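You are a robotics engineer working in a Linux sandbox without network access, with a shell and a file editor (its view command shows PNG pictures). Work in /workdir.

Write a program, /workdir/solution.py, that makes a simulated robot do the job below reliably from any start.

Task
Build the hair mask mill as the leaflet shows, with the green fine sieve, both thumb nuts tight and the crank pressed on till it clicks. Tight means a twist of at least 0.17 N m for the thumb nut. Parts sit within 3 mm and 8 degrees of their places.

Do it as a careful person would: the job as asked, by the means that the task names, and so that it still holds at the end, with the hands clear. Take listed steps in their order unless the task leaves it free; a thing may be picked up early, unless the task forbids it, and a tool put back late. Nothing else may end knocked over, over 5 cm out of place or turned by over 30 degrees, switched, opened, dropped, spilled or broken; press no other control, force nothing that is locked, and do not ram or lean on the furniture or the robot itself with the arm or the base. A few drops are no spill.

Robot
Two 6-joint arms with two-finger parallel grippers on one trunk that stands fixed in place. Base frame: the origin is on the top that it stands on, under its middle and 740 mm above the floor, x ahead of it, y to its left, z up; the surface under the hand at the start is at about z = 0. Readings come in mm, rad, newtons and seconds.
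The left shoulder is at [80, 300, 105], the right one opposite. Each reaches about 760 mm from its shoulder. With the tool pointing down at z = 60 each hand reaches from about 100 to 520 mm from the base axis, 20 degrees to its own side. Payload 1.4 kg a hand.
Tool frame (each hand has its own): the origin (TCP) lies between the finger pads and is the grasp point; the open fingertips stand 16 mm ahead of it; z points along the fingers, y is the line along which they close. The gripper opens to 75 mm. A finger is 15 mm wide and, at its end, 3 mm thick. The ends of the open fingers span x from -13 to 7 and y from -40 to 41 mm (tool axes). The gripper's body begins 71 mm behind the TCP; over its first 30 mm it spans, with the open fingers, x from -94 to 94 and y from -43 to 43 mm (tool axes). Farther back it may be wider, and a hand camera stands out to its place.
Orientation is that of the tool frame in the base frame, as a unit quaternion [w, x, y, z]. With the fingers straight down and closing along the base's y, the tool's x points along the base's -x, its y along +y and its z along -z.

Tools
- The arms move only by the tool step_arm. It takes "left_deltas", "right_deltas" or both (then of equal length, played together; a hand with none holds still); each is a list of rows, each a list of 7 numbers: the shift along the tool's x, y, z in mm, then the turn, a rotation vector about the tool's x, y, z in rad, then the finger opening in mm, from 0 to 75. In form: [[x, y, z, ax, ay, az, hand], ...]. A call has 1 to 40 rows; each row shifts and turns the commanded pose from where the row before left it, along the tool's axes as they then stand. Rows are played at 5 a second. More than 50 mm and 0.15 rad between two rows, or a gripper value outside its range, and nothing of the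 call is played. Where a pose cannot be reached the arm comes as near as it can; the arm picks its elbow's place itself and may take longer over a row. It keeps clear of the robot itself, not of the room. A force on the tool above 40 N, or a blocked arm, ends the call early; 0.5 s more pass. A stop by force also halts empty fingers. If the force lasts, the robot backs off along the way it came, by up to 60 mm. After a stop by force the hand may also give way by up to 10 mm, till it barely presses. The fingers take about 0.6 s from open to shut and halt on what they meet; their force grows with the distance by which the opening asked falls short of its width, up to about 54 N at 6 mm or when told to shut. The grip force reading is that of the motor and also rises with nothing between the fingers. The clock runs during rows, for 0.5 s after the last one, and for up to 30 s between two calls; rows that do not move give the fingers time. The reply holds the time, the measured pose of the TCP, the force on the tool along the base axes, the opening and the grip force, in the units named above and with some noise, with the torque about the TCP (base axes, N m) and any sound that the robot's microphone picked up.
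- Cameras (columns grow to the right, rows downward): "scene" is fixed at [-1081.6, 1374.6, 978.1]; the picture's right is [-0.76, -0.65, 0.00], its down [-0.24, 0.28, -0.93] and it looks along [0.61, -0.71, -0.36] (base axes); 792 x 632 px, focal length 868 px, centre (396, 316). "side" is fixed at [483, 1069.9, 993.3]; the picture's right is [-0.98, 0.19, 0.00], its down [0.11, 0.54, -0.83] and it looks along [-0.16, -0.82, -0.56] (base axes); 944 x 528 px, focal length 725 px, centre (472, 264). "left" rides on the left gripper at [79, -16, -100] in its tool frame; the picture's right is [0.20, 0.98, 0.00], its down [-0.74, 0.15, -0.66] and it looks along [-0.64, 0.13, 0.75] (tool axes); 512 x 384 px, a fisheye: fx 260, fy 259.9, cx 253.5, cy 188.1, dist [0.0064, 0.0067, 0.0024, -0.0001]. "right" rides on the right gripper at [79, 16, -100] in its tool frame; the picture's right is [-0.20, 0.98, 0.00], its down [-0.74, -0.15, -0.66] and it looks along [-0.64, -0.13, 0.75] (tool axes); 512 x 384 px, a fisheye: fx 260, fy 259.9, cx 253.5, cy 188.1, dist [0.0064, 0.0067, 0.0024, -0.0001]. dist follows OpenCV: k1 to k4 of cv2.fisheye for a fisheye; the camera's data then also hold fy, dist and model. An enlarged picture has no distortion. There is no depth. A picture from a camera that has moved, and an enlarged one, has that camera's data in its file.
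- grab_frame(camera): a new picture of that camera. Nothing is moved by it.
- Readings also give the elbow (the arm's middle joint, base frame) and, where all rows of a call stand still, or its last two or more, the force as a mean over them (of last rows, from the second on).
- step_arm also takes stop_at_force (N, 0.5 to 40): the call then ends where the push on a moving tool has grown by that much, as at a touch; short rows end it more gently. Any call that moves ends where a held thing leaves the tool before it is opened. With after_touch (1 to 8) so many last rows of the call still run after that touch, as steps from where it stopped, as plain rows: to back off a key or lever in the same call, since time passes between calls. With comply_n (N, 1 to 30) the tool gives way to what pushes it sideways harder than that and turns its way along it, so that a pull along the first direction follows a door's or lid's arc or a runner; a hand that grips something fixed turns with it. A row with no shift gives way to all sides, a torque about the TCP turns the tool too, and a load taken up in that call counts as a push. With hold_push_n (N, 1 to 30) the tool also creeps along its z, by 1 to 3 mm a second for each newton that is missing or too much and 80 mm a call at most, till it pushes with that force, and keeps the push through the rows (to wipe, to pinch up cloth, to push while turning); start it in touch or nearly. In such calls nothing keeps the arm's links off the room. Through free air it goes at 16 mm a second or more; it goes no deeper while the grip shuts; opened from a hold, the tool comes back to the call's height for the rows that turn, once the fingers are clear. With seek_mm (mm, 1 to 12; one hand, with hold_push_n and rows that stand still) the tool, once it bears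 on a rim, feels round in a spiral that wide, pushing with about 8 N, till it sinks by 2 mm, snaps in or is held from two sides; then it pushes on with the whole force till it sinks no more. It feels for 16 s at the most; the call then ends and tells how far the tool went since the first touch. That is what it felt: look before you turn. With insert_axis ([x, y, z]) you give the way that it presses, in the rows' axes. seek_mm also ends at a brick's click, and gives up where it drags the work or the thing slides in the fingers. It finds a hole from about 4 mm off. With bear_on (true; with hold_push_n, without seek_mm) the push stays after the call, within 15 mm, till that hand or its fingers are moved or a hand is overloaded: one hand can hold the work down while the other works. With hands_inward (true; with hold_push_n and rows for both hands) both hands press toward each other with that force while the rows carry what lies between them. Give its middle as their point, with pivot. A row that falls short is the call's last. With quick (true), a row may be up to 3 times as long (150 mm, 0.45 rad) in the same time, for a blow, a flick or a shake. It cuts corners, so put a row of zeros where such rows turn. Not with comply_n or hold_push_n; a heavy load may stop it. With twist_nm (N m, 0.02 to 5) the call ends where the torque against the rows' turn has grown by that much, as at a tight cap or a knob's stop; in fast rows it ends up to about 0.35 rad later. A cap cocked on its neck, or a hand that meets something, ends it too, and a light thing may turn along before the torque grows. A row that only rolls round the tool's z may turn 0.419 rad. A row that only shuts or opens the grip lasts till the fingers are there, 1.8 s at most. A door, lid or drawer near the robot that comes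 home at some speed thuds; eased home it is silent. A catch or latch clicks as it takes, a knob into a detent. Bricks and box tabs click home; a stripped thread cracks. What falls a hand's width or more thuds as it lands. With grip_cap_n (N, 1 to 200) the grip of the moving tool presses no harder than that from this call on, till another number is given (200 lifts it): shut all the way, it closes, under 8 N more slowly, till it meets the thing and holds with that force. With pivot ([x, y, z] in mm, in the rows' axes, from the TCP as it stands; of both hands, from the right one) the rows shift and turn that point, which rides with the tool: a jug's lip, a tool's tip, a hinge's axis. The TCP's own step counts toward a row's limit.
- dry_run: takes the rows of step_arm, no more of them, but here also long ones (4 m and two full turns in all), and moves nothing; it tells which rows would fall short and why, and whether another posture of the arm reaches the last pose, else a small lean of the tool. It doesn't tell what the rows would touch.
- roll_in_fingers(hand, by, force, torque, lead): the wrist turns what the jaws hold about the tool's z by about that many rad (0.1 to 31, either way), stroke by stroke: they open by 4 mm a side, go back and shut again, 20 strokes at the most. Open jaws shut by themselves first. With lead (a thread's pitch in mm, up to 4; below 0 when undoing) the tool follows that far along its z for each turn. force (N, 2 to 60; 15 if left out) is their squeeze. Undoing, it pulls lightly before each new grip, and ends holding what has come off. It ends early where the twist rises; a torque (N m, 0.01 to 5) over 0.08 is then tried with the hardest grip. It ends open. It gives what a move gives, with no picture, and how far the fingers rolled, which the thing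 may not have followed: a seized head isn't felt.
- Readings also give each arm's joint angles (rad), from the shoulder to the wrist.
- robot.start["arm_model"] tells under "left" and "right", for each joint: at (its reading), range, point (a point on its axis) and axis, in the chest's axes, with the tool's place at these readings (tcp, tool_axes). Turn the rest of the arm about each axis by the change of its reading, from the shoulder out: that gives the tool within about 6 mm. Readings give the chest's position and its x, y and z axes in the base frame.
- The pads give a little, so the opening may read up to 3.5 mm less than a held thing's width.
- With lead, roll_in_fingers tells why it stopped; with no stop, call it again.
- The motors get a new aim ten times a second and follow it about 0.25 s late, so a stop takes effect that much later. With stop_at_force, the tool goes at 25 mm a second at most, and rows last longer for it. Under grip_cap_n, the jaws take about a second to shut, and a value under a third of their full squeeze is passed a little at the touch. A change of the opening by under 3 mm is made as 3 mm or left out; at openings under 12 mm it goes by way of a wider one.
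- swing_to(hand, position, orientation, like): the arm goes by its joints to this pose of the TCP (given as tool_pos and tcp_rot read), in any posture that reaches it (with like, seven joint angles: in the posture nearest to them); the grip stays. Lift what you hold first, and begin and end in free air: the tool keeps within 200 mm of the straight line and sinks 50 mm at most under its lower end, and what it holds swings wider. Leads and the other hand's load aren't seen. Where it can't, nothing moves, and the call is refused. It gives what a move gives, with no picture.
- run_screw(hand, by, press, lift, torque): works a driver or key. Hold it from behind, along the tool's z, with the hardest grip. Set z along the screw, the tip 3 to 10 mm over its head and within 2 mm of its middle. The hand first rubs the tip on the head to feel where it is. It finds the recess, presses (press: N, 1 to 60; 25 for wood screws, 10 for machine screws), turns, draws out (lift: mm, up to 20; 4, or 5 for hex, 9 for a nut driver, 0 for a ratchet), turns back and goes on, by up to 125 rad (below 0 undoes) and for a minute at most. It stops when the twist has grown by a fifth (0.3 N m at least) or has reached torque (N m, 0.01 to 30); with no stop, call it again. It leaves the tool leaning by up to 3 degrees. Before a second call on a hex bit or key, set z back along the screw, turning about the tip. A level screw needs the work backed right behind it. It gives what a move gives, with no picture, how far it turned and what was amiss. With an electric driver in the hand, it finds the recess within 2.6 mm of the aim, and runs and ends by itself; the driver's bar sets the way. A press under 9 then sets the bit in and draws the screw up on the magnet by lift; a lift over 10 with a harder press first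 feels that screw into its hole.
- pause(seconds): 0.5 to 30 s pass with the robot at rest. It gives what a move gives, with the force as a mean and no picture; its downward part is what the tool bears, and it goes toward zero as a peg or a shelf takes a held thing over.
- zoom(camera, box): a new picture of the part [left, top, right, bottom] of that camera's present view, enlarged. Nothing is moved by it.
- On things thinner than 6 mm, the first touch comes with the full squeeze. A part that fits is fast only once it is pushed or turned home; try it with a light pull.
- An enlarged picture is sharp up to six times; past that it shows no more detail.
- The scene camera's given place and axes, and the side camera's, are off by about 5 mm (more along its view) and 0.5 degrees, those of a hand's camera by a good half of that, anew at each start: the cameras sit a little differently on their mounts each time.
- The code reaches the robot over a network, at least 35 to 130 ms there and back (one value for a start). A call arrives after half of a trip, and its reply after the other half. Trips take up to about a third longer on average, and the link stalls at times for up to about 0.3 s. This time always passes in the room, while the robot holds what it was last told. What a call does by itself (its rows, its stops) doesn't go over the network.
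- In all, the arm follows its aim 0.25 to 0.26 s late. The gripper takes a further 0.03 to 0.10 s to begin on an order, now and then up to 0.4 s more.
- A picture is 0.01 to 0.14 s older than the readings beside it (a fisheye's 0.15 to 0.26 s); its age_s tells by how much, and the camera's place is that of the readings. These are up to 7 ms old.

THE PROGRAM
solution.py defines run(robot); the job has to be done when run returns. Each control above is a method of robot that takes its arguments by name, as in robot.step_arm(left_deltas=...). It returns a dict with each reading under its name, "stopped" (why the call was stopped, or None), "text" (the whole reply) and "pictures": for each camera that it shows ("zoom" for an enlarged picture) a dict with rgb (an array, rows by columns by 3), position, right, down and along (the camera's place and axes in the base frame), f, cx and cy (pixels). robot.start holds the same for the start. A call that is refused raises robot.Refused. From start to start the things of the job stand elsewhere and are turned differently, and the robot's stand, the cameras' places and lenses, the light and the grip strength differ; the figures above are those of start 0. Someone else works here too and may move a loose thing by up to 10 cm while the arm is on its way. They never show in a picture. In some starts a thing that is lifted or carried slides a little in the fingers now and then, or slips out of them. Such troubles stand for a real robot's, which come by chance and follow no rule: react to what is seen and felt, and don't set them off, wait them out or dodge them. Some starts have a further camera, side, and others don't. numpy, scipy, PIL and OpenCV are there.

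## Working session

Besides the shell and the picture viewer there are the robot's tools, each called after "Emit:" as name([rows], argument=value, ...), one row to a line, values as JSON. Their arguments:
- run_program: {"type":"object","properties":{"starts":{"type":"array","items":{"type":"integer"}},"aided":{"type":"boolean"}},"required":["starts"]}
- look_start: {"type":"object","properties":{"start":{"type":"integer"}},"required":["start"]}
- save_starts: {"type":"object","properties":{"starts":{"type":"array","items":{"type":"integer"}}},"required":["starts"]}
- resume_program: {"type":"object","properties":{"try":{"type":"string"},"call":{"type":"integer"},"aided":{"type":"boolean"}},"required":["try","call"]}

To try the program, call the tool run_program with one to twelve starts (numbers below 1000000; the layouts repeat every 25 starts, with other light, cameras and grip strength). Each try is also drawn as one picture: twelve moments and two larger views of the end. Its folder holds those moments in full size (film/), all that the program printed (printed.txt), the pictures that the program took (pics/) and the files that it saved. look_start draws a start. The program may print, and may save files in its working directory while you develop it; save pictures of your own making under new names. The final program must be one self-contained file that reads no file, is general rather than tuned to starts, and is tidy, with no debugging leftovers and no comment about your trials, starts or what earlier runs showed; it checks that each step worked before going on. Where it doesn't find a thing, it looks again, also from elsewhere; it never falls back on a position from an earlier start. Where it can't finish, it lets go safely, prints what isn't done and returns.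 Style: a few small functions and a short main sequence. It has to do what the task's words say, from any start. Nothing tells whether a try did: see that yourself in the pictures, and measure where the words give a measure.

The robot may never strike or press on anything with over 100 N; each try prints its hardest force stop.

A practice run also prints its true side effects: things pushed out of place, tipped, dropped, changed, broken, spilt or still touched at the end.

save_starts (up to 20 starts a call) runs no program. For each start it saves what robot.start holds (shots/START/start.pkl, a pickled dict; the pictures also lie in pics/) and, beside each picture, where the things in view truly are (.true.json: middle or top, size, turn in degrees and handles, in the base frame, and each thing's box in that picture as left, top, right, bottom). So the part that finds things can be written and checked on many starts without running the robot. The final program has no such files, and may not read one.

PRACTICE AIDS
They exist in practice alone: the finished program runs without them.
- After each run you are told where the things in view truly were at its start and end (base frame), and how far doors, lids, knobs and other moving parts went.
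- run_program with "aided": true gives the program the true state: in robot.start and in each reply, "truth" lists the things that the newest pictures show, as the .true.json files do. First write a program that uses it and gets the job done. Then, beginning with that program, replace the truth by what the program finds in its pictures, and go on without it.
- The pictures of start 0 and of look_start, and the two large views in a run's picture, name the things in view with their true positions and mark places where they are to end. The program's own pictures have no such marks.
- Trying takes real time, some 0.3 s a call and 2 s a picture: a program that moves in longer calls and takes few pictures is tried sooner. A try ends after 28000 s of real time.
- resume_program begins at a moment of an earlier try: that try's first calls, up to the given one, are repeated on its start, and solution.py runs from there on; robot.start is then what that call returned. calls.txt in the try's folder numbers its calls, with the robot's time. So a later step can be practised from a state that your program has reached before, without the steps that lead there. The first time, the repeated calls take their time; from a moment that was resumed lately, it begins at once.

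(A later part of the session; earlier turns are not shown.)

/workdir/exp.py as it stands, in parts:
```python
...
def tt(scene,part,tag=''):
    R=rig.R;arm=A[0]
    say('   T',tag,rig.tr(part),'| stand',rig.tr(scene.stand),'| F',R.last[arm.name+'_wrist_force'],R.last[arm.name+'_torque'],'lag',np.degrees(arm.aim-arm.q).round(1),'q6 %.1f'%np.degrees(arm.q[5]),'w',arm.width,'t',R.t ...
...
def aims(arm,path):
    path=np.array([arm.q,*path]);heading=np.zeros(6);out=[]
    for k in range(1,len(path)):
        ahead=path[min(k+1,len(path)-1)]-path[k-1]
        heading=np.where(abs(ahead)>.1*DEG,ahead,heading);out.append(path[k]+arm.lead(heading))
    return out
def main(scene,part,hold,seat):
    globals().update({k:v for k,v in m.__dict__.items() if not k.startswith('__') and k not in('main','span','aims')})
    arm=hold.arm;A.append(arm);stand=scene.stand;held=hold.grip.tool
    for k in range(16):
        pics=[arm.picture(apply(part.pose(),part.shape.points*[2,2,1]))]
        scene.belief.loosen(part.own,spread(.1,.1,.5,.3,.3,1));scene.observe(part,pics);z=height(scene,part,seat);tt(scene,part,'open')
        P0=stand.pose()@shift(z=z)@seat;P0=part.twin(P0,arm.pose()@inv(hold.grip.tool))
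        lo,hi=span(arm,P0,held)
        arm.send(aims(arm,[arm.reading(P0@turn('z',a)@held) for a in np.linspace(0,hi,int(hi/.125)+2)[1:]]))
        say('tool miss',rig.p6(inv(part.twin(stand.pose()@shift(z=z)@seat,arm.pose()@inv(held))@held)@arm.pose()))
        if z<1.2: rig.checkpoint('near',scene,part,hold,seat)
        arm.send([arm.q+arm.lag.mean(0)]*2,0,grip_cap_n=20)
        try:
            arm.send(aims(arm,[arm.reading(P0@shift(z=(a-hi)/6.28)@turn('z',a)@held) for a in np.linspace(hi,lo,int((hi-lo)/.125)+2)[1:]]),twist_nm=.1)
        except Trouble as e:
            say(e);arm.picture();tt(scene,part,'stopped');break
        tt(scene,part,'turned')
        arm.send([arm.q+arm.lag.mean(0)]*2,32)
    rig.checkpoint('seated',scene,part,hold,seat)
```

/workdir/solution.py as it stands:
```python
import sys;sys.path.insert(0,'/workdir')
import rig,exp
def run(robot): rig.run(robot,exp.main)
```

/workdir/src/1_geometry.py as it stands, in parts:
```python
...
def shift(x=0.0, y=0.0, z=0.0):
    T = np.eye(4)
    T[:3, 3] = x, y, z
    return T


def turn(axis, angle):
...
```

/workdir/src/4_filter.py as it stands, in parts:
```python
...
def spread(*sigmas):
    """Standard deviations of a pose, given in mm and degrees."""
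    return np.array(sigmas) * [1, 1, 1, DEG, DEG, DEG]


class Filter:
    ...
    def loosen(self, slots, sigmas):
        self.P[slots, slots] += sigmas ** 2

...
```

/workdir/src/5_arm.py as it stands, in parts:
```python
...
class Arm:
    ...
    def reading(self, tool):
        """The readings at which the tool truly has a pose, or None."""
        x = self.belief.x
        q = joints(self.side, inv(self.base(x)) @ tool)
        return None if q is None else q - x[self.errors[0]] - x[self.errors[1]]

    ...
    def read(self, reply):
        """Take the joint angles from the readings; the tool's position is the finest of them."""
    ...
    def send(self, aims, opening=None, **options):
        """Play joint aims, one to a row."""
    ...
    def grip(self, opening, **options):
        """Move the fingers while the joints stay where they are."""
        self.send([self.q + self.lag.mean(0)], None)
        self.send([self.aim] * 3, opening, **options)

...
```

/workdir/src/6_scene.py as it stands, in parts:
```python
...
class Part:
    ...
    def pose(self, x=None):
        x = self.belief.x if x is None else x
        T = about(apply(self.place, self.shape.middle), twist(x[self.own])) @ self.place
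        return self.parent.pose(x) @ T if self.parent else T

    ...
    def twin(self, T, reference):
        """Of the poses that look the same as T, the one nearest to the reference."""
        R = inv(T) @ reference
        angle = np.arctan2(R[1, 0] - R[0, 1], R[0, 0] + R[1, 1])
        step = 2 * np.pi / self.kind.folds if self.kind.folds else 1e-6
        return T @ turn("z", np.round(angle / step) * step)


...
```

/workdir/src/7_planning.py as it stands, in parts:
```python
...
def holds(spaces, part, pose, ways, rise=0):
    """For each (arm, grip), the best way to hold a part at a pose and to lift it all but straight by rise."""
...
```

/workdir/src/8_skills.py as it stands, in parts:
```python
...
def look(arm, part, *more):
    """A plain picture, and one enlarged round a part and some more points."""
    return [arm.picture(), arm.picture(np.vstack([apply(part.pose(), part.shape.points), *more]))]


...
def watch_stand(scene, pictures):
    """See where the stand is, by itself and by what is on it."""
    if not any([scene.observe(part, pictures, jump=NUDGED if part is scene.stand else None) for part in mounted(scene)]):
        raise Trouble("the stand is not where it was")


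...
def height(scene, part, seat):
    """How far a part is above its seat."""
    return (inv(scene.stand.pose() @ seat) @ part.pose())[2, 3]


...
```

```bash
cd /workdir && grep -v "obs \(cup\|hopper\|fine\|paddle\|bridge\|stand\|thumb\)" runs/021_start22/log.txt | sed 's/| stand true \[231.0, -102.0, 70.0\] y-90.0 t0//' | cut -c1-260; ls runs/021_start22/ck
```

```text
   0 resumed ['stopped', 'text', 't', 'left_tool_pos', 'left_tcp_rot', 'left_wrist_force', 'left_mean force', 'left_torque', 'left_gripper_width', 'left_grip_force', 'left_joint angles', 'left_elbow', 'right_tool_pos', 'right_tcp_rot', 'right_wrist_force', 'ri
 256 rel thumb nut [-0.1  1.   6.4 -0.  -0.3 -0. ] true [231.0, -162.0, 143.0] y46.0 t0
 256    T open true [231.0, -162.0, 143.0] y46.0 t0  | F [-2.5, -1.1, -2.9] [0.01, -0.06, -0.03] lag [-0.1 -0.1 -0.2  0.  -0.2 -0.2] q6 83.0 w 31.8 t 0
 257 tool miss [ 1.2  0.7  0.1 -0.1  0.1  0. ]
 259    T turned true [231.0, -162.0, 142.0] y-125.0 t0  | F [-1.4, 1.3, -0.2] [0.02, -0.03, 0.09] lag [-0.4 -0.  -0.3  1.3 -1.   2.6] q6 83.8 w 21.9 t 399.7
 261 rel thumb nut [ 0.   1.   6.2 -0.  -0.3 -0. ] true [231.0, -162.0, 142.0] y-126.0 t0
 261    T open true [231.0, -162.0, 142.0] y-126.0 t0  | F [-2.3, -1.4, -1.0] [0.02, 0.02, -0.07] lag [-0.1 -0.  -0.3 -0.1 -0.1 -0.7] q6 84.4 w 32.0 t 400.7
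 262 tool miss [ 1.1 -0.9  0.4  0.2  0.  -0. ]
 264    T turned true [231.0, -162.0, 142.0] y66.0 t0  | F [0.6, 1.4, 0.9] [0.06, 0.06, 0.06] lag [-0.5 -0.2 -0.4  1.3 -0.6  2.5] q6 82.5 w 22.1 t 414.6
 266 rel thumb nut [ 0.1  0.9  5.9 -0.2 -0.2 -0. ] true [231.0, -162.0, 142.0] y65.0 t0
 266    T open true [231.0, -162.0, 142.0] y65.0 t0  | F [-3.1, 0.2, -0.8] [0.0, 0.03, -0.07] lag [-0.1 -0.1 -0.2 -0.3 -0.2 -0.7] q6 83.2 w 32.1 t 415.6
 267 tool miss [ 0.9 -1.6  0.3  0.2  0.1 -0. ]
 269    T turned true [231.0, -162.0, 141.0] y-102.0 t0  | F [1.2, 3.0, 3.2] [0.08, 0.01, 0.11] lag [-0.3 -0.6  0.4  1.5 -0.9  2.8] q6 81.0 w 22.1 t 427.4
 271 rel thumb nut [ 0.2  0.9  5.5 -0.2 -0.2 -0. ] true [231.0, -162.0, 141.0] y-104.0 t0
 271    T open true [231.0, -162.0, 141.0] y-104.0 t0  | F [-1.8, 1.5, -0.7] [-0.03, 0.03, -0.06] lag [-0.  -0.1 -0.2 -0.2 -0.1 -0.6] q6 81.5 w 32.1 t 428.3
 272 tool miss [ 2.1 -1.3 -0.1  0.3  0.3 -0.1]
 274    T turned true [231.0, -162.0, 141.0] y90.0 t0  | F [-1.1, 1.1, 0.9] [0.16, -0.04, 0.09] lag [-0.2 -0.2 -0.3  1.3 -1.4  2.9] q6 79.4 w 21.8 t 441.9
 276 rel thumb nut [ 0.2  0.9  5.1 -0.2 -0.2 -0. ] true [231.0, -162.0, 141.0] y88.0 t0
 276    T open true [231.0, -162.0, 141.0] y88.0 t0  | F [-2.5, -0.6, -0.4] [0.0, 0.03, -0.09] lag [-0.  -0.  -0.3 -0.2  0.1 -0.7] q6 80.0 w 31.8 t 442.9
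 277 tool miss [ 2.6 -0.3  2.2 -0.2  0.1  0. ]
 279    T turned true [232.0, -162.0, 140.0] y-85.0 t0 | stand true [232.0, -102.0, 70.0] y-89.0 t0 | F [-1.4, 0.7, -5.8] [0.06, 0.09, 0.11] lag [-0.2 -0.9 -1.5  1.6 -1.   2. ] q6 84.0 w 22.1 t 458.7
 281 rel thumb nut [ 0.3  1.   4.8 -0.3 -0.  -0. ] true [232.0, -162.0, 140.0] y-86.0 t0
 281    T open true [232.0, -162.0, 140.0] y-86.0 t0 | stand true [232.0, -102.0, 70.0] y-89.0 t0 | F [-2.4, 1.0, 0.2] [-0.01, 0.02, -0.09] lag [ 0.1 -0.1 -0.2  0.  -0.2 -0.3] q6 84.2 w 32.1 t 459.6
 282 tool miss [ 2.  -2.8  0.4  0.4  0.1 -0.1]
 284    T turned true [232.0, -162.0, 140.0] y102.0 t0 | stand true [232.0, -102.0, 70.0] y-89.0 t0 | F [0.7, 1.6, 1.0] [0.07, 0.03, 0.1] lag [-0.3 -0.7 -0.5  1.7 -0.7  2.8] q6 82.4 w 22.3 t 472.0
 286 rel thumb nut [ 0.3  1.1  4.5 -0.4  0.   0. ] true [232.0, -162.0, 140.0] y101.0 t0
 286    T open true [232.0, -162.0, 140.0] y101.0 t0 | stand true [232.0, -102.0, 70.0] y-89.0 t0 | F [-3.0, 0.2, 0.2] [-0.04, 0.05, -0.08] lag [ 0.  -0.1 -0.3 -0.1 -0.2 -0.3] q6 82.6 w 32.1 t 473.0
 287 tool miss [ 2.6 -2.6  0.5  0.5  0.1 -0.1]
 289    T turned true [232.0, -162.0, 139.0] y-75.0 t0 | stand true [232.0, -102.0, 70.0] y-89.0 t0 | F [-1.9, 0.2, -0.5] [0.15, 0.03, 0.12] lag [-0.1 -0.3 -1.1  1.4 -1.1  2.9] q6 85.7 w 22.3 t 487.5
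 291 rel thumb nut [ 0.3  1.1  4.  -0.4  0.1 -0. ] true [232.0, -162.0, 139.0] y-76.0 t0
 291    T open true [232.0, -162.0, 139.0] y-76.0 t0 | stand true [232.0, -102.0, 70.0] y-89.0 t0 | F [-2.2, 1.4, 0.3] [-0.01, 0.09, -0.08] lag [-0.1 -0.1 -0.3 -0.2  0.  -0.4] q6 86.0 w 32.1 t 488.4
 292 tool miss [ 3.3 -1.9  3.6  0.   0.1 -0. ]
 294    T turned true [232.0, -162.0, 139.0] y114.0 t0 | stand true [232.0, -102.0, 70.0] y-90.0 t0 | F [-2.0, 0.5, -7.0] [0.07, 0.01, 0.11] lag [-0.2 -0.9 -1.6  1.9 -0.9  3. ] q6 84.0 w 21.9 t 502.6
 296 rel thumb nut [ 0.4  1.2  3.5 -0.4  0.1 -0. ] true [232.0, -162.0, 139.0] y113.0 t0
 296    T open true [232.0, -162.0, 139.0] y113.0 t0 | stand true [232.0, -102.0, 70.0] y-90.0 t0 | F [-2.2, 1.3, 1.1] [-0.01, 0.05, -0.1] lag [-0.1 -0.1 -0.3  0.1  0.  -0.7] q6 84.6 w 32.0 t 503.6
 297 tool miss [ 2.8 -4.4  2.   0.8  0.  -0.1]
 299    T turned true [233.0, -162.0, 138.0] y-61.0 t0 | stand true [232.0, -102.0, 70.0] y-89.0 t0 | F [-1.0, 0.4, -3.7] [0.06, 0.06, 0.12] lag [-0.2 -0.9 -1.6  2.  -0.8  3. ] q6 82.5 w 21.9 t 515.8
 301 rel thumb nut [ 0.4  1.2  3.2 -0.5  0.2 -0. ] true [233.0, -162.0, 138.0] y-62.0 t0
 301    T open true [233.0, -162.0, 138.0] y-62.0 t0 | stand true [232.0, -102.0, 70.0] y-89.0 t0 | F [-0.9, 1.0, 2.5] [-0.02, 0.1, -0.07] lag [ 0.  -0.1 -0.3  0.2 -0.1 -0.9] q6 83.3 w 32.0 t 516.7
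 302 tool miss [ 3.2 -4.3  1.8  0.7  0.2 -0.1]
 304    T turned true [233.0, -163.0, 138.0] y118.0 t0 | stand true [232.0, -103.0, 70.0] y-89.0 t0 | F [-1.5, 0.2, -2.9] [0.07, 0.11, 0.1] lag [ 0.  -0.9 -1.6  2.1 -1.   3.2] q6 86.1 w 21.9 t 532.0
 306 rel thumb nut [ 0.4  1.3  2.8 -0.6  0.3 -0. ] true [233.0, -163.0, 138.0] y117.0 t0
 306    T open true [233.0, -163.0, 138.0] y117.0 t0 | stand true [232.0, -103.0, 70.0] y-89.0 t0 | F [-0.7, 2.8, 2.6] [-0.02, 0.06, -0.15] lag [-0.  -0.1 -0.3  0.5  0.1 -0.5] q6 86.6 w 32.0 t 533.0
 307 tool miss [ 3.3 -4.6  1.5  0.8  0.1 -0.1]
 309    T turned true [233.0, -163.0, 137.0] y-62.0 t0 | stand true [232.0, -103.0, 70.0] y-89.0 t0 | F [-1.3, 1.7, -2.6] [0.05, 0.03, 0.08] lag [-0.  -0.9 -1.6  2.1 -1.   3.3] q6 84.4 w 21.9 t 545.5
 311 rel thumb nut [ 0.4  1.4  2.3 -0.7  0.4  0. ] true [233.0, -163.0, 137.0] y-63.0 t0
 311    T open true [233.0, -163.0, 137.0] y-63.0 t0 | stand true [232.0, -103.0, 70.0] y-89.0 t0 | F [-0.4, 2.4, 3.1] [-0.02, 0.06, -0.12] lag [-0.  -0.1 -0.3  0.5  0.1 -0.5] q6 84.9 w 32.0 t 546.5
 312 tool miss [ 3.4 -5.9  1.9  1.1  0.3 -0.2]
 314    T turned true [233.0, -163.0, 137.0] y126.0 t0 | stand true [232.0, -103.0, 70.0] y-89.0 t0 | F [-1.4, 0.9, -2.6] [0.09, 0.03, 0.21] lag [-0.  -0.9 -1.7  2.1 -0.6  2.8] q6 88.3 w 22.3 t 560.7
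 316 rel thumb nut [ 0.4  1.5  1.9 -0.6  0.5  0. ] true [233.0, -163.0, 137.0] y126.0 t0
 316    T open true [233.0, -163.0, 137.0] y126.0 t0 | stand true [232.0, -103.0, 70.0] y-89.0 t0 | F [-1.6, 1.8, 2.2] [-0.03, 0.05, -0.1] lag [ 0.4 -0.1 -0.3  0.6 -0.1 -0.1] q6 88.3 w 32.1 t 561.6
 317 tool miss [ 3.9 -5.6  2.6  1.   0.2 -0.2]
 319    T turned true [233.0, -163.0, 137.0] y124.0 t0 | stand true [232.0, -103.0, 70.0] y-89.0 t0 | F [-0.5, 1.0, -1.5] [0.13, 0.01, 0.23] lag [ 0.2 -0.8 -1.9  2.4 -0.4  4. ] q6 85.8 w 22.1 t 577.5
 321 rel thumb nut [ 0.5  1.6  1.6 -0.5  0.5 -0. ] true [233.0, -163.0, 137.0] y124.0 t0
 321    T open true [233.0, -163.0, 137.0] y124.0 t0 | stand true [232.0, -103.0, 70.0] y-89.0 t0 | F [-0.7, 2.6, 2.6] [0.0, 0.09, -0.08] lag [ 0.  -0.1 -0.5  0.8 -0.1 -0.7] q6 86.4 w 32.1 t 578.5
 322 tool miss [ 4.9 -5.1  3.4  0.9  0.2 -0.2]
 324 !! step_arm ["right joints allow a turn about the tool's z of: [2.443, -1.92]", 'stopped in row 13 (right hand): the torque grew by the amount asked; the commanded pose is now the measured one']
 325 the right arm was stopped: stopped in row 13 (right hand): the torque grew by the amount asked; the commanded pose is now the measured one
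 326    T stopped true [233.0, -163.0, 137.0] y102.0 t0 | stand true [232.0, -103.0, 70.0] y-89.0 t0 | F [0.6, -0.6, 0.3] [-0.01, 0.0, 0.1] lag [ 0.1  0.   0.   0.  -0.3  0.7] q6 -14.2 w 21.8 t 590.5
 326 calls 326 pics 15 t 590 wall 483 cpu 1
0326_seated.pkl
```

```bash
cd /workdir && python - <<'EOF'
s=open('exp.py').read()
s=s[:s.index("    for k in range(16):")]+'''    pics=look(arm,part);scene.belief.loosen(part.own,spread(.5,.5,2,1,1,1))
    for e,s in zip(arm.errors[:3],(JOINT_ERROR,JOINT_PLAY,BASE_ERROR)): scene.belief.loosen(e,s*.3)
    watch_stand(scene,pics);z=height(scene,part,seat);tt(scene,part,'start')
    arm.grip(0,grip_cap_n=200)
    held=inv(part.pose())@arm.pose();P0=part.pose()
    P0=part.twin(stand.pose()@shift(z=z)@seat,P0);held=inv(P0)@arm.pose()
    for k in range(1,13):
        q=arm.reading(P0@turn('z',-k*7*DEG)@held)
        arm.send(aims(arm,[q])*4)
        R=rig.R;R.grab_frame(camera=arm.name)
        tt(scene,part,'step %d'%k)
    arm.grip(32);R.grab_frame(camera=arm.name);tt(scene,part,'end')
'''
open('exp.py','w').write(s)
EOF
echo '{"from":[["021_start22",326,"seated"]],"keep":0,"overlay":0}' > cfg.json
```

```text
(no output)
```

Emit:
resume_program(try="021_start22", call=326, aided=true)

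```text
start 22: the program ran to its end; ended at 612 s after 31 calls; force stops 0; side effects: none; picture: runs/022_start22/film.png
truly, at the start (base frame, mm): catch cup middle [215.0, -436.0, 29.0], turned 176.0 degrees; mill hopper middle [291.0, -298.0, 23.0], turned -15.0 degrees; fine sieve middle [55.0, -477.0, 13.0], turned 107.0 degrees; mill paddle middle [80.0, -174.0, 36.0], turned 162.0 degrees; bridge bar middle [338.0, 66.0, 5.0], turned 147.0 degrees; spacer ring middle [382.0, -408.0, 5.0], turned -160.0 degrees; thumb nut middle [327.0, -61.0, 7.0], turned 177.0 degrees; thumb nut middle [216.0, 41.0, 7.0], turned -21.0 degrees; crank middle [105.0, 43.0, 10.0], turned 103.0 degrees; red comb row middle [311.0, 297.0, 21.0], turned -90.0 degrees; yellow comb row middle [311.0, 261.0, 21.0], turned -90.0 degrees; blue comb row middle [311.0, 333.0, 21.0], turned -90.0 degrees; leaflet middle [533.0, -222.0, 133.0], turned -90.0 degrees; leaflet middle [533.0, 368.0, 133.0], turned -90.0 degrees; green comb row middle [311.0, 369.0, 21.0], turned -90.0 degrees; thumb screw middle [296.0, 198.0, 16.0], turned -90.0 degrees
truly, at the end (base frame, mm): catch cup middle [232.0, -102.0, 43.0], turned -71.0 degrees; mill hopper middle [231.0, -102.0, 97.0], turned 90.0 degrees; fine sieve middle [231.0, -103.0, 90.0], turned -75.0 degrees; mill paddle middle [234.0, -101.0, 116.0], turned 146.0 degrees; bridge bar middle [232.0, -103.0, 125.0], turned 90.0 degrees; spacer ring middle [382.0, -408.0, 5.0], turned -160.0 degrees; thumb nut middle [232.0, -162.0, 137.0], turned 98.0 degrees; thumb nut middle [216.0, 41.0, 7.0], turned -21.0 degrees; crank middle [105.0, 43.0, 10.0], turned 103.0 degrees; mill stand middle [232.0, -102.0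, 70.0], turned -90.0 degrees; coarse sieve middle [166.0, -252.0, 13.0], turned -90.0 degrees; brush back middle [191.0, 312.0, 16.0], turned -90.0 degrees; red comb row middle [311.0, 297.0, 21.0], turned -90.0 degrees; blue comb row middle [311.0, 333.0, 21.0], turned -90.0 degrees; yellow comb row middle [311.0, 261.0, 21.0], turned -90.0 degrees; green comb row middle [311.0, 369.0, 21.0], turned -90.0 degrees
 357 calls 357 pics 15 t 612 wall 86 cpu 1
```

```bash
cd /workdir; grep -v "obs \(cup\|hopper\|fine\|paddle\|bridge\|stand\|thumb\)" runs/022_start22/log.txt | cut -c1-260
```

```text
   0 resumed ['stopped', 'text', 't', 'left_tool_pos', 'left_tcp_rot', 'left_wrist_force', 'left_torque', 'left_gripper_width', 'left_grip_force', 'left_joint angles', 'left_elbow', 'right_tool_pos', 'right_tcp_rot', 'right_wrist_force', 'right_torque', 'right
 328 rel thumb nut [-0.2  1.  -0.5 -0.   0.3  0. ] true [233.0, -163.0, 137.0] y102.0 t0
 328    T start true [233.0, -163.0, 137.0] y102.0 t0 | stand true [232.0, -103.0, 70.0] y-89.0 t0 | F [0.0, 0.3, -0.1] [-0.01, -0.05, 0.1] lag [ 0.1  0.   0.   0.  -0.3  0.7] q6 -14.2 w 21.8 t 0
 330 grip 0 -> 21.2 56.4
 332    T step 1 true [233.0, -163.0, 137.0] y102.0 t0 | stand true [232.0, -103.0, 70.0] y-89.0 t0 | F [0.1, -0.5, -1.0] [0.05, 0.18, 0.68] lag [-0.8 -0.1 -0.2 -1.  -1.2  4. ] q6 -11.2 w 21.4 t 594.7
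 334    T step 2 true [233.0, -163.0, 137.0] y101.0 t0 | stand true [232.0, -103.0, 70.0] y-90.0 t0 | F [0.4, 3.1, 3.5] [-0.02, 0.09, 0.52] lag [-0.8 -0.1  0.6 -1.  -1.1  3.1] q6 -3.8 w 21.8 t 596.1
 336    T step 3 true [233.0, -163.0, 137.0] y101.0 t0 | stand true [232.0, -103.0, 70.0] y-90.0 t0 | F [0.2, 3.1, -1.2] [-0.07, 0.04, 0.35] lag [-0.7 -0.8 -0.2 -0.9 -1.   2.3] q6 3.6 w 21.6 t 597.5
 338    T step 4 true [233.0, -163.0, 137.0] y101.0 t0 | stand true [232.0, -103.0, 70.0] y-90.0 t0 | F [4.4, 4.5, 3.6] [0.01, 0.12, 0.34] lag [-0.7 -0.8  0.6  0.1 -0.9  2. ] q6 10.4 w 21.2 t 599.0
 340    T step 5 true [232.0, -162.0, 137.0] y100.0 t0 | stand true [232.0, -102.0, 70.0] y-90.0 t0 | F [1.9, 2.7, -1.8] [0.16, 0.01, 0.6] lag [-0.9 -0.8 -0.2  1.  -1.   3.6] q6 15.3 w 21.2 t 600.4
 342    T step 6 true [232.0, -162.0, 137.0] y100.0 t0 | stand true [232.0, -102.0, 70.0] y-90.0 t0 | F [2.1, 2.4, 1.5] [0.08, -0.05, 0.63] lag [-0.8 -0.8  0.6  0.9 -1.2  3.8] q6 21.7 w 21.6 t 601.8
 344    T step 7 true [232.0, -162.0, 137.0] y99.0 t0 | stand true [232.0, -102.0, 70.0] y-90.0 t0 | F [-0.6, 3.1, -2.0] [-0.04, -0.06, 0.44] lag [-0.8 -0.9 -0.1  0.7 -1.2  2.8] q6 29.3 w 21.8 t 603.2
 346    T step 8 true [232.0, -162.0, 137.0] y99.0 t0 | stand true [232.0, -102.0, 70.0] y-90.0 t0 | F [1.7, 3.9, 3.1] [0.04, -0.06, 0.26] lag [-0.7 -0.9  0.7  0.8 -1.   1.5] q6 37.2 w 21.4 t 604.6
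 348    T step 9 true [232.0, -162.0, 137.0] y99.0 t0 | stand true [232.0, -102.0, 70.0] y-90.0 t0 | F [2.1, 2.4, -1.5] [0.04, 0.02, 0.48] lag [-0.8 -0.8 -0.2  1.  -1.2  2.9] q6 42.5 w 21.2 t 606.0
 350    T step 10 true [232.0, -162.0, 137.0] y98.0 t0 | stand true [232.0, -102.0, 70.0] y-90.0 t0 | F [2.0, 3.6, -0.6] [0.01, 0.01, 0.65] lag [-0.9 -0.8 -0.2  1.3 -1.1  4.1] q6 48.1 w 21.4 t 607.5
 352    T step 11 true [232.0, -162.0, 137.0] y98.0 t0 | stand true [232.0, -102.0, 70.0] y-90.0 t0 | F [0.2, 3.4, -1.3] [0.02, -0.02, 0.51] lag [-0.8 -0.8 -0.3  1.1 -1.3  3.3] q6 55.9 w 21.8 t 608.9
 354    T step 12 true [232.0, -162.0, 137.0] y98.0 t0 | stand true [232.0, -102.0, 70.0] y-90.0 t0 | F [-3.1, 1.4, -2.5] [-0.08, 0.0, 0.31] lag [-0.8 -0.1 -0.3  1.  -1.1  1.9] q6 64.1 w 21.6 t 610.3
 356 grip 32 -> 31.6 0.0
 357    T end true [232.0, -162.0, 137.0] y98.0 t0 | stand true [232.0, -102.0, 70.0] y-90.0 t0 | F [0.2, 0.4, -0.7] [0.07, 0.05, 0.05] lag [-0.3  0.  -0.3  0.1 -0.1 -0. ] q6 64.0 w 31.6 t 612.3
 357 calls 357 pics 15 t 612 wall 86 cpu 1
```

```bash
cd /workdir && sed -n '256,272p;320,326p' runs/021_start22/calls.txt | tr '\n' ';'; cat lay.py | head -30; python lay.py 2>&1 | head -40 | cut -c1-200
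```

```text
256 384.9 s zoom;257 390.8 s step_arm;258 391.7 s step_arm;259 399.7 s step_arm;260 400.7 s step_arm;261 400.7 s zoom;262 406.1 s step_arm;263 407.3 s step_arm;264 414.6 s step_arm;265 415.6 s step_arm;266 415.6 s zoom;267 421.1 s step_arm;268 422.0 s step_arm;269 427.4 s step_arm;270 428.3 s step_arm;271 428.4 s zoom;272 433.8 s step_arm;320 578.5 s step_arm;321 578.5 s zoom;322 584.3 s step_arm;323 585.5 s step_arm;324 589.8 s step_arm;325 590.5 s swing_to;326 590.6 s grab_frame;import json,glob,pickle,sys
import numpy as np
def things(s):
    T={}
    for f in glob.glob(f'shots/{s}/pics/*.true.json'):
        for t in json.load(open(f))['things']:
            T[(t['name'],tuple(t['centre']))]=t
    return list(T.values())
if __name__=='__main__':
  for s in range(28):
    d=pickle.load(open(f'shots/{s}/start.pkl','rb'))
    print('==',s,{c:np.round(p['position']).tolist() for c,p in d['pictures'].items()})
    print('   ','; '.join(f"{t['name']} {t['centre'][0]:.0f},{t['centre'][1]:.0f},{t['centre'][2]:.0f} y{t['yaw']:.0f}"+(f" t{t['tilt']}" if t['tilt'] else '') for t in sorted(things(s),key=lambda t:t['name']) if 'comb' not in t['name']))
== 0 {'scene': [-1082.0, 1375.0, 978.0], 'right': [322.0, -278.0, 224.0], 'left': [320.0, 278.0, 217.0], 'side': [483.0, 1070.0, 993.0]}
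    bridge bar 432,-259,5 y-106; brush back 291,212,16 y-90; brush frame 423,403,4 y2; catch cup 164,-223,29 y136; crank 446,-52,10 y73 t90; fine sieve 154,-471,13 y179; mill hopper 317,-454,23 y9; mi
== 1 {'scene': [580.0, 962.0, 1193.0], 'right': [322.0, -277.0, 228.0], 'left': [320.0, 278.0, 221.0], 'side': [-1614.0, 1884.0, 1540.0]}
    bridge bar 205,150,5 y-160; brush back 291,412,16 y-90; catch cup 136,-164,29 y-172; coarse sieve 266,-152,13 y-90; crank 414,173,10 y-119 t90; fine sieve 380,-202,13 y85; mill hopper 411,-319,23 
== 2 {'scene': [-863.0, 1278.0, 1396.0], 'right': [322.0, -277.0, 223.0], 'left': [320.0, 278.0, 207.0], 'side': [582.0, 174.0, 1394.0]}
    bridge bar 424,11,5 y-81; brush back 291,412,16 y-90; catch cup 449,-147,29 y-85; coarse sieve 266,-152,13 y-90; crank 192,5,10 y-124 t90; fine sieve 357,-136,13 y-85; mill hopper 406,-269,23 y-22
== 3 {'scene': [469.0, -572.0, 1357.0], 'right': [320.0, -283.0, 226.0], 'left': [320.0, 279.0, 218.0], 'side': [-1338.0, 1394.0, 466.0]}
    bridge bar 471,-493,5 y103; brush back 291,112,16 y-90; brush cushion 283,303,6 y-5; brush frame 423,303,4 y2; catch cup 125,-530,29 y61; crank 431,-156,10 y-138 t90; fine sieve 120,-634,13 y-141;
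== 4 {'scene': [566.0, 914.0, 1236.0], 'right': [321.0, -279.0, 223.0], 'left': [320.0, 277.0, 215.0], 'side': [-1293.0, 1480.0, 1531.0]}
    bridge bar 375,-185,5 y92; brush back 291,412,16 y-90; catch cup 137,-25,29 y90; coarse sieve 266,-152,13 y-90; crank 468,-36,10 y173 t90; fine sieve 481,-329,13 y-45; mill hopper 200,-249,23 y175
== 5 {'scene': [-889.0, 1684.0, 1017.0], 'right': [321.0, -279.0, 224.0], 'left': [320.0, 277.0, 216.0], 'side': [-1768.0, 1961.0, 1423.0]}
    bridge bar 432,11,5 y-101; brush back 241,462,16 y-90; catch cup 347,-347,29 y-127; crank 432,287,10 y-54 t90; fine sieve 280,-197,13 y-53; leaflet 583,-72,133 y-90; leaflet 583,518,133 y-90; mill
== 6 {'scene': [-1217.0, 1478.0, 1034.0], 'right': [321.0, -279.0, 223.0], 'left': [320.0, 277.0, 214.0], 'side': [-208.0, 1404.0, 1309.0]}
    bridge bar 449,91,5 y-54; brush back 291,412,16 y-90; catch cup 381,-147,29 y62; coarse sieve 266,-152,13 y-90; crank 139,47,10 y-74 t90; fine sieve 186,-104,13 y4; mill hopper 292,-316,23 y92; mi
== 7 {'scene': [-1073.0, 1178.0, 1400.0], 'right': [322.0, -278.0, 222.0], 'left': [320.0, 278.0, 214.0], 'side': [567.0, -40.0, 1398.0]}
    bridge bar 453,62,5 y-132; brush back 291,412,16 y-90; catch cup 157,3,29 y-150; coarse sieve 266,-152,13 y-90; crank 449,-78,10 y-91 t90; fine sieve 227,-303,13 y-98; mill hopper 461,-352,23 y-83
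== 8 {'scene': [422.0, 620.0, 1468.0], 'right': [322.0, -278.0, 223.0], 'left': [321.0, 278.0, 215.0], 'side': [-1646.0, 2379.0, 447.0]}
    bridge bar 191,23,5 y-104; brush back 291,412,16 y-90; catch cup 483,-397,29 y73; coarse sieve 266,-152,13 y-90; crank 471,171,10 y137 t90; fine sieve 326,-430,13 y-76; mill hopper 406,-207,23 y-7
== 9 {'scene': [299.0, -336.0, 1427.0], 'right': [320.0, -278.0, 225.0], 'left': [319.0, 277.0, 208.0], 'side': [-1228.0, 1051.0, 1429.0]}
    bridge bar 364,-27,5 y-101; catch cup 119,0,29 y74; crank 304,162,10 y98 t90; fine sieve 228,107,13 y-73; leaflet 534,418,133 y-90; leaflet 505,-139,133 y-90; mill hopper 251,-305,23 y-11; mill pa
== 10 {'scene': [605.0, 1506.0, 352.0], 'right': [322.0, -278.0, 223.0], 'left': [319.0, 278.0, 215.0], 'side': [-642.0, 2265.0, 405.0]}
    bridge bar 460,-84,5 y-61; brush back 291,412,16 y-90; catch cup 478,-407,29 y-52; coarse sieve 266,-152,13 y-90; crank 477,86,10 y108 t90; fine sieve 204,63,13 y107; leaflet 633,-122,133 y-90; mi
== 11 {'scene': [381.0, -387.0, 1436.0], 'right': [322.0, -278.0, 223.0], 'left': [320.0, 279.0, 214.0], 'side': [-1465.0, 2344.0, 708.0]}
    bridge bar 435,-44,5 y98; brush back 291,312,16 y-90; catch cup 425,-405,29 y-35; coarse sieve 266,-252,13 y-90; crank 545,79,10 y-119 t90; fine sieve 302,90,13 y179; mill hopper 205,-86,23 y88; m
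== 12 {'scene': [-787.0, 1621.0, 1126.0], 'right': [321.0, -279.0, 224.0], 'left': [321.0, 278.0, 218.0], 'side': [-1115.0, 2522.0, 938.0]}
    bridge bar 225,230,5 y143; brush back 241,462,16 y-90; catch cup 236,-353,29 y83; crank 358,232,10 y168 t90; fine sieve 126,-75,13 y-5; leaflet 566,-119,133 y-91; mill hopper 344,-197,23 y-17; mil
== 13 {'scene': [-595.0, 1303.0, 1466.0], 'right': [322.0, -278.0, 223.0], 'left': [321.0, 277.0, 214.0], 'side': [352.0, 722.0, 1465.0]}
    bridge bar 417,80,5 y100; brush back 241,462,16 y-90; catch cup 428,-329,29 y-8; crank 184,46,10 y-100 t90; fine sieve 328,-80,13 y-168; leaflet 583,-72,133 y-90; mill hopper 304,-209,23 y-6; mill
== 14 {'scene': [-1184.0, 1613.0, 1251.0], 'right': [320.0, -278.0, 230.0], 'left': [320.0, 278.0, 230.0], 'side': [575.0, 556.0, 1308.0]}
    bridge bar 145,9,5 y-23; brush back 291,212,16 y-90; brush frame 423,403,4 y2; catch cup 216,-153,29 y93; crank 459,-69,10 y109 t90; fine sieve 456,-284,13 y86; mill hopper 367,-453,23 y11; mill p
== 15 {'scene': [-842.0, 1774.0, 892.0], 'right': [322.0, -278.0, 223.0], 'left': [320.0, 278.0, 209.0], 'side': [-931.0, 2648.0, 702.0]}
    bridge bar 200,196,5 y3; brush back 291,462,16 y-90; catch cup 435,270,29 y-167; coarse sieve 266,-102,13 y-90; crank 427,-10,10 y-51 t90; fine sieve 129,-112,13 y79; mill hopper 264,-242,23 y1; m
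== 16 {'scene': [-587.0, 1672.0, 939.0], 'right': [321.0, -278.0, 222.0], 'left': [320.0, 278.0, 214.0], 'side': [-1588.0, 1351.0, 720.0]}
    bridge bar 171,28,5 y-68; brush back 291,362,16 y-90; catch cup 441,61,29 y-57; coarse sieve 266,-202,13 y-90; crank 206,162,10 y-70 t90; fine sieve 355,-195,13 y-92; mill hopper 310,-305,23 y-3; 
== 17 {'scene': [182.0, 1666.0, 416.0], 'right': [322.0, -278.0, 223.0], 'left': [321.0, 278.0, 220.0], 'side': [-1408.0, 1275.0, 1551.0]}
    bridge bar 405,110,5 y-135; brush back 291,312,16 y-90; catch cup 180,-46,29 y88; coarse sieve 266,-252,13 y-90; crank 199,105,10 y-135 t90; fine sieve 428,-255,13 y154; mill hopper 335,-387,23 y1
== 18 {'scene': [492.0, 533.0, 1413.0], 'right': [320.0, -279.0, 225.0], 'left': [320.0, 277.0, 217.0], 'side': [-1437.0, 1144.0, 1111.0]}
    bridge bar 179,66,5 y158; brush back 291,312,16 y-90; catch cup 393,-245,29 y171; coarse sieve 266,-252,13 y-90; crank 192,-90,10 y-71 t90; fine sieve 446,-3,13 y-50; mill hopper 408,-379,23 y-39;
== 19 {'scene': [-81.0, -18.0, 641.0], 'right': [322.0, -278.0, 223.0], 'left': [321.0, 277.0, 215.0], 'side': [-72.0, 1339.0, 1227.0]}
    bridge bar 238,-111,5 y98; brush back 291,312,16 y-90; catch cup 340,-308,29 y7; coarse sieve 266,-252,13 y-90; crank 484,-42,10 y-73 t90; fine sieve 199,-444,13 y-18; mill hopper 387,-456,23 y-25
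```

```bash
cd /workdir
cat d5.py; cat p2.py; cat runs/016_start22/solution.py | head -60
```

```text
exec(open('d2.py').read().split('F=[]')[0])
FR=np.array([m.links(-1,q) for q in Q]);T=FR[:,3]
near=(m.norm(T[:,:2,3],axis=1)>150)&(Q[:,2]>2.05)
def segs(P,a,b):
    t=np.clip(((P-a)*(b-a)).sum(-1)/((b-a)**2).sum(-1),0,1);return m.norm(P-a-t[...,None]*(b-a),axis=-1)
def pt(F,p): return (F@np.r_[p,1])[:,:3]
def model(r,FR):
    a,b=pt(FR[:,0],[r[0],0,r[1]]),pt(FR[:,0],[r[2],0,264])
    cam=segs(pt(FR[:,3],r[3:6]),a,b)-r[6]
    ax=np.min([segs(pt(FR[:,3],[r[7],0,z]),a,b) for z in (r[8],r[9])],0)-r[10]
    return np.minimum(cam,ax),cam,ax
best=None;y=Y[near]
for k in range(10):
    x0=np.array([0,-20,0,94,16,-112,65,-44,-80,-170,120])+np.random.randn(11)*12*(k>0)
    o=minimize(lambda r:np.logaddexp(0,model(r,FR[near])[0]*(2*y-1)/3).sum()+1e-3*((r-x0)**2).sum(),x0,method='BFGS')
    if best is None or o.fun<best.fun: best=o
s,cam,ax=model(best.x,FR[near]);print(best.x,best.fun,near.sum(),y.sum())
print('blocked pct',np.percentile(s[y==1],[5,25,50,75,90,95,99,100]));print('free pct',np.percentile(s[y==0],[0,1,5,10,25,50]))
for i in np.argsort(-s*y)[:8]: print('blk',Q[near][i],cam[i].round(),ax[i].round(),T[near][i,:3,3].round(0))
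for i in np.argsort(s*(1-y))[:8]: print('free',Q[near][i],cam[i].round(),ax[i].round(),T[near][i,:3,3].round(0))
# offline: survey from logs, then plan every part
import rig,pickle,sys,time,os
from rig import *
class Fake:
    n=0;truth=None
    def __init__(s,st): s.start=pickle.load(open(f'shots/{st}/start.pkl','rb'))
    def swing_to(s,**k): return s.start
def scene_of(st):
    rig.R=Fake(st)
    if os.path.exists(f'sc{st}.pkl'): return loads(open(f'sc{st}.pkl','rb').read())
    sc=m.Scene(rig.R);P=[]
    for l in pickle.load(open(f'runs/014_start{st}/log.pkl','rb')):
        a=sc.arms[l['side']>0];a.q=l['q'];a.width=l['w'];a.mount=l['mount'];p=m.Picture(l['data'],a)
        P.append(p) if l['tag']=='survey' else sc.meet_fingers(p)
    sc.balance(P)
    for p in sc.parts: sc.find(p,P)
    if sc.stand.pose()[1,0]>0: sc.stand.place=sc.stand.place@m.turn('z',np.pi)
    sc.carve(P)
    for a in sc.arms: a.q=m.PARKED
    open(f'sc{st}.pkl','wb').write(dumps(sc));return sc
if __name__=='__main__':
  def hs(h): return f"{h.arm.name[0]} lean{np.degrees(np.arccos(-(h.pose@h.grip.tool)[2,2])):.0f} at {h.pose[:2,3].round(0)} c{h.cost:.1f}"
  for st in map(int,sys.argv[1:]):
    sc=scene_of(st);print('==',st,sc.stand.pose()[:3,3])
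    for part in sc.parts[1:]:
        for k in range(3):
            taken=[o.pose()[:3,3] for o in m.mounted(sc) if o.kind is part.kind]
            seats=[T for T in sc.stand.pose()@part.kind.seats if all(m.norm(T[:3,3]-s)>20 for s in taken)]
            t=time.process_time()
            try: a,b,final=m.plan(sc,part,seats)
            except m.Trouble as e: print(part.kind.name,e,part.pose()[:3,3]);part.put(sc.stand,m.inv(sc.stand.pose())@seats[0],m.ON_TABLE);break
            print(f'{part.kind.name:12s}',hs(a),'->',hs(b),f'{time.process_time()-t:.1f}s')
            if final: part.put(sc.stand,m.inv(sc.stand.pose())@b.pose,m.ON_TABLE);break
            part.put(None,m.shift(*b.pose[:2,3])@m.turn('z',np.arctan2(*b.pose[1::-1,0])),m.ON_TABLE)
import sys;sys.path.insert(0,'/workdir')
import rig,time,pickle
import numpy as np
m=rig.m
def run(robot):
    sc=m.Scene(robot);a=sc.arms[0];b=sc.arms[1]
    def T(tag,f):
        t=time.time();r=f();print(tag,f'{time.time()-t:.2f}',r.get('t') if r else '',list(r.get('pictures',{})) if r else '');return r
    z=[0,0,0,0,0,0,75]
    for n in (1,1,10,30): T(f'rows{n}',lambda:robot.step_arm(right_deltas=[z]*n))
    T('pause',lambda:robot.pause(seconds=10))
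    for k in range(2): T('grab',lambda:robot.grab_frame(camera='right'))
    for k in range(2): T('zoom',lambda:robot.zoom(camera='right',box=[150,110,300,260]))
    for x in sc.arms: T('follow',lambda:x.follow([x.q-.35*m.SHOULDER,m.PARKED]))
    rng=np.random.default_rng(int(robot.start['right_tool_pos'][0]*10));out=[];t=time.time()
    while len(out)<260:
        if rng.random()<.65: r,az=rng.uniform(70,220),rng.uniform(-2,2);p=[60+r*np.cos(az),-300+r*np.sin(az)]
        else: p=[rng.uniform(0,170),rng.uniform(-170,100)]
        G=m.shift(*p,rng.uniform(10,90))@m.turn('z',rng.uniform(-np.pi,np.pi))@m.turn('y',np.pi-rng.uniform(-.3,.6))
        q=m.joints(-1,G)
        if m.leeway(q)<.03: continue
        path=[a.aim,np.r_[q[0],m.PARKED[1:4],q[4:]]];path=[a.aim]+m.between(*path,.25)+m.between(path[1],q,.08)
        if len(path)>40: continue
        rows=[[*m.untwist(m.inv(a.tool(u))@a.tool(v)).tolist(),40] for u,v in zip(path,path[1:])]
        try: r=robot.dry_run(right_deltas=rows);out.append((path,r['text']))
        except robot.Refused as e: out.append((path,'REFUSED '+str(e)))
    print('dry',time.time()-t);pickle.dump(out,open('dry.pkl','wb'))
```

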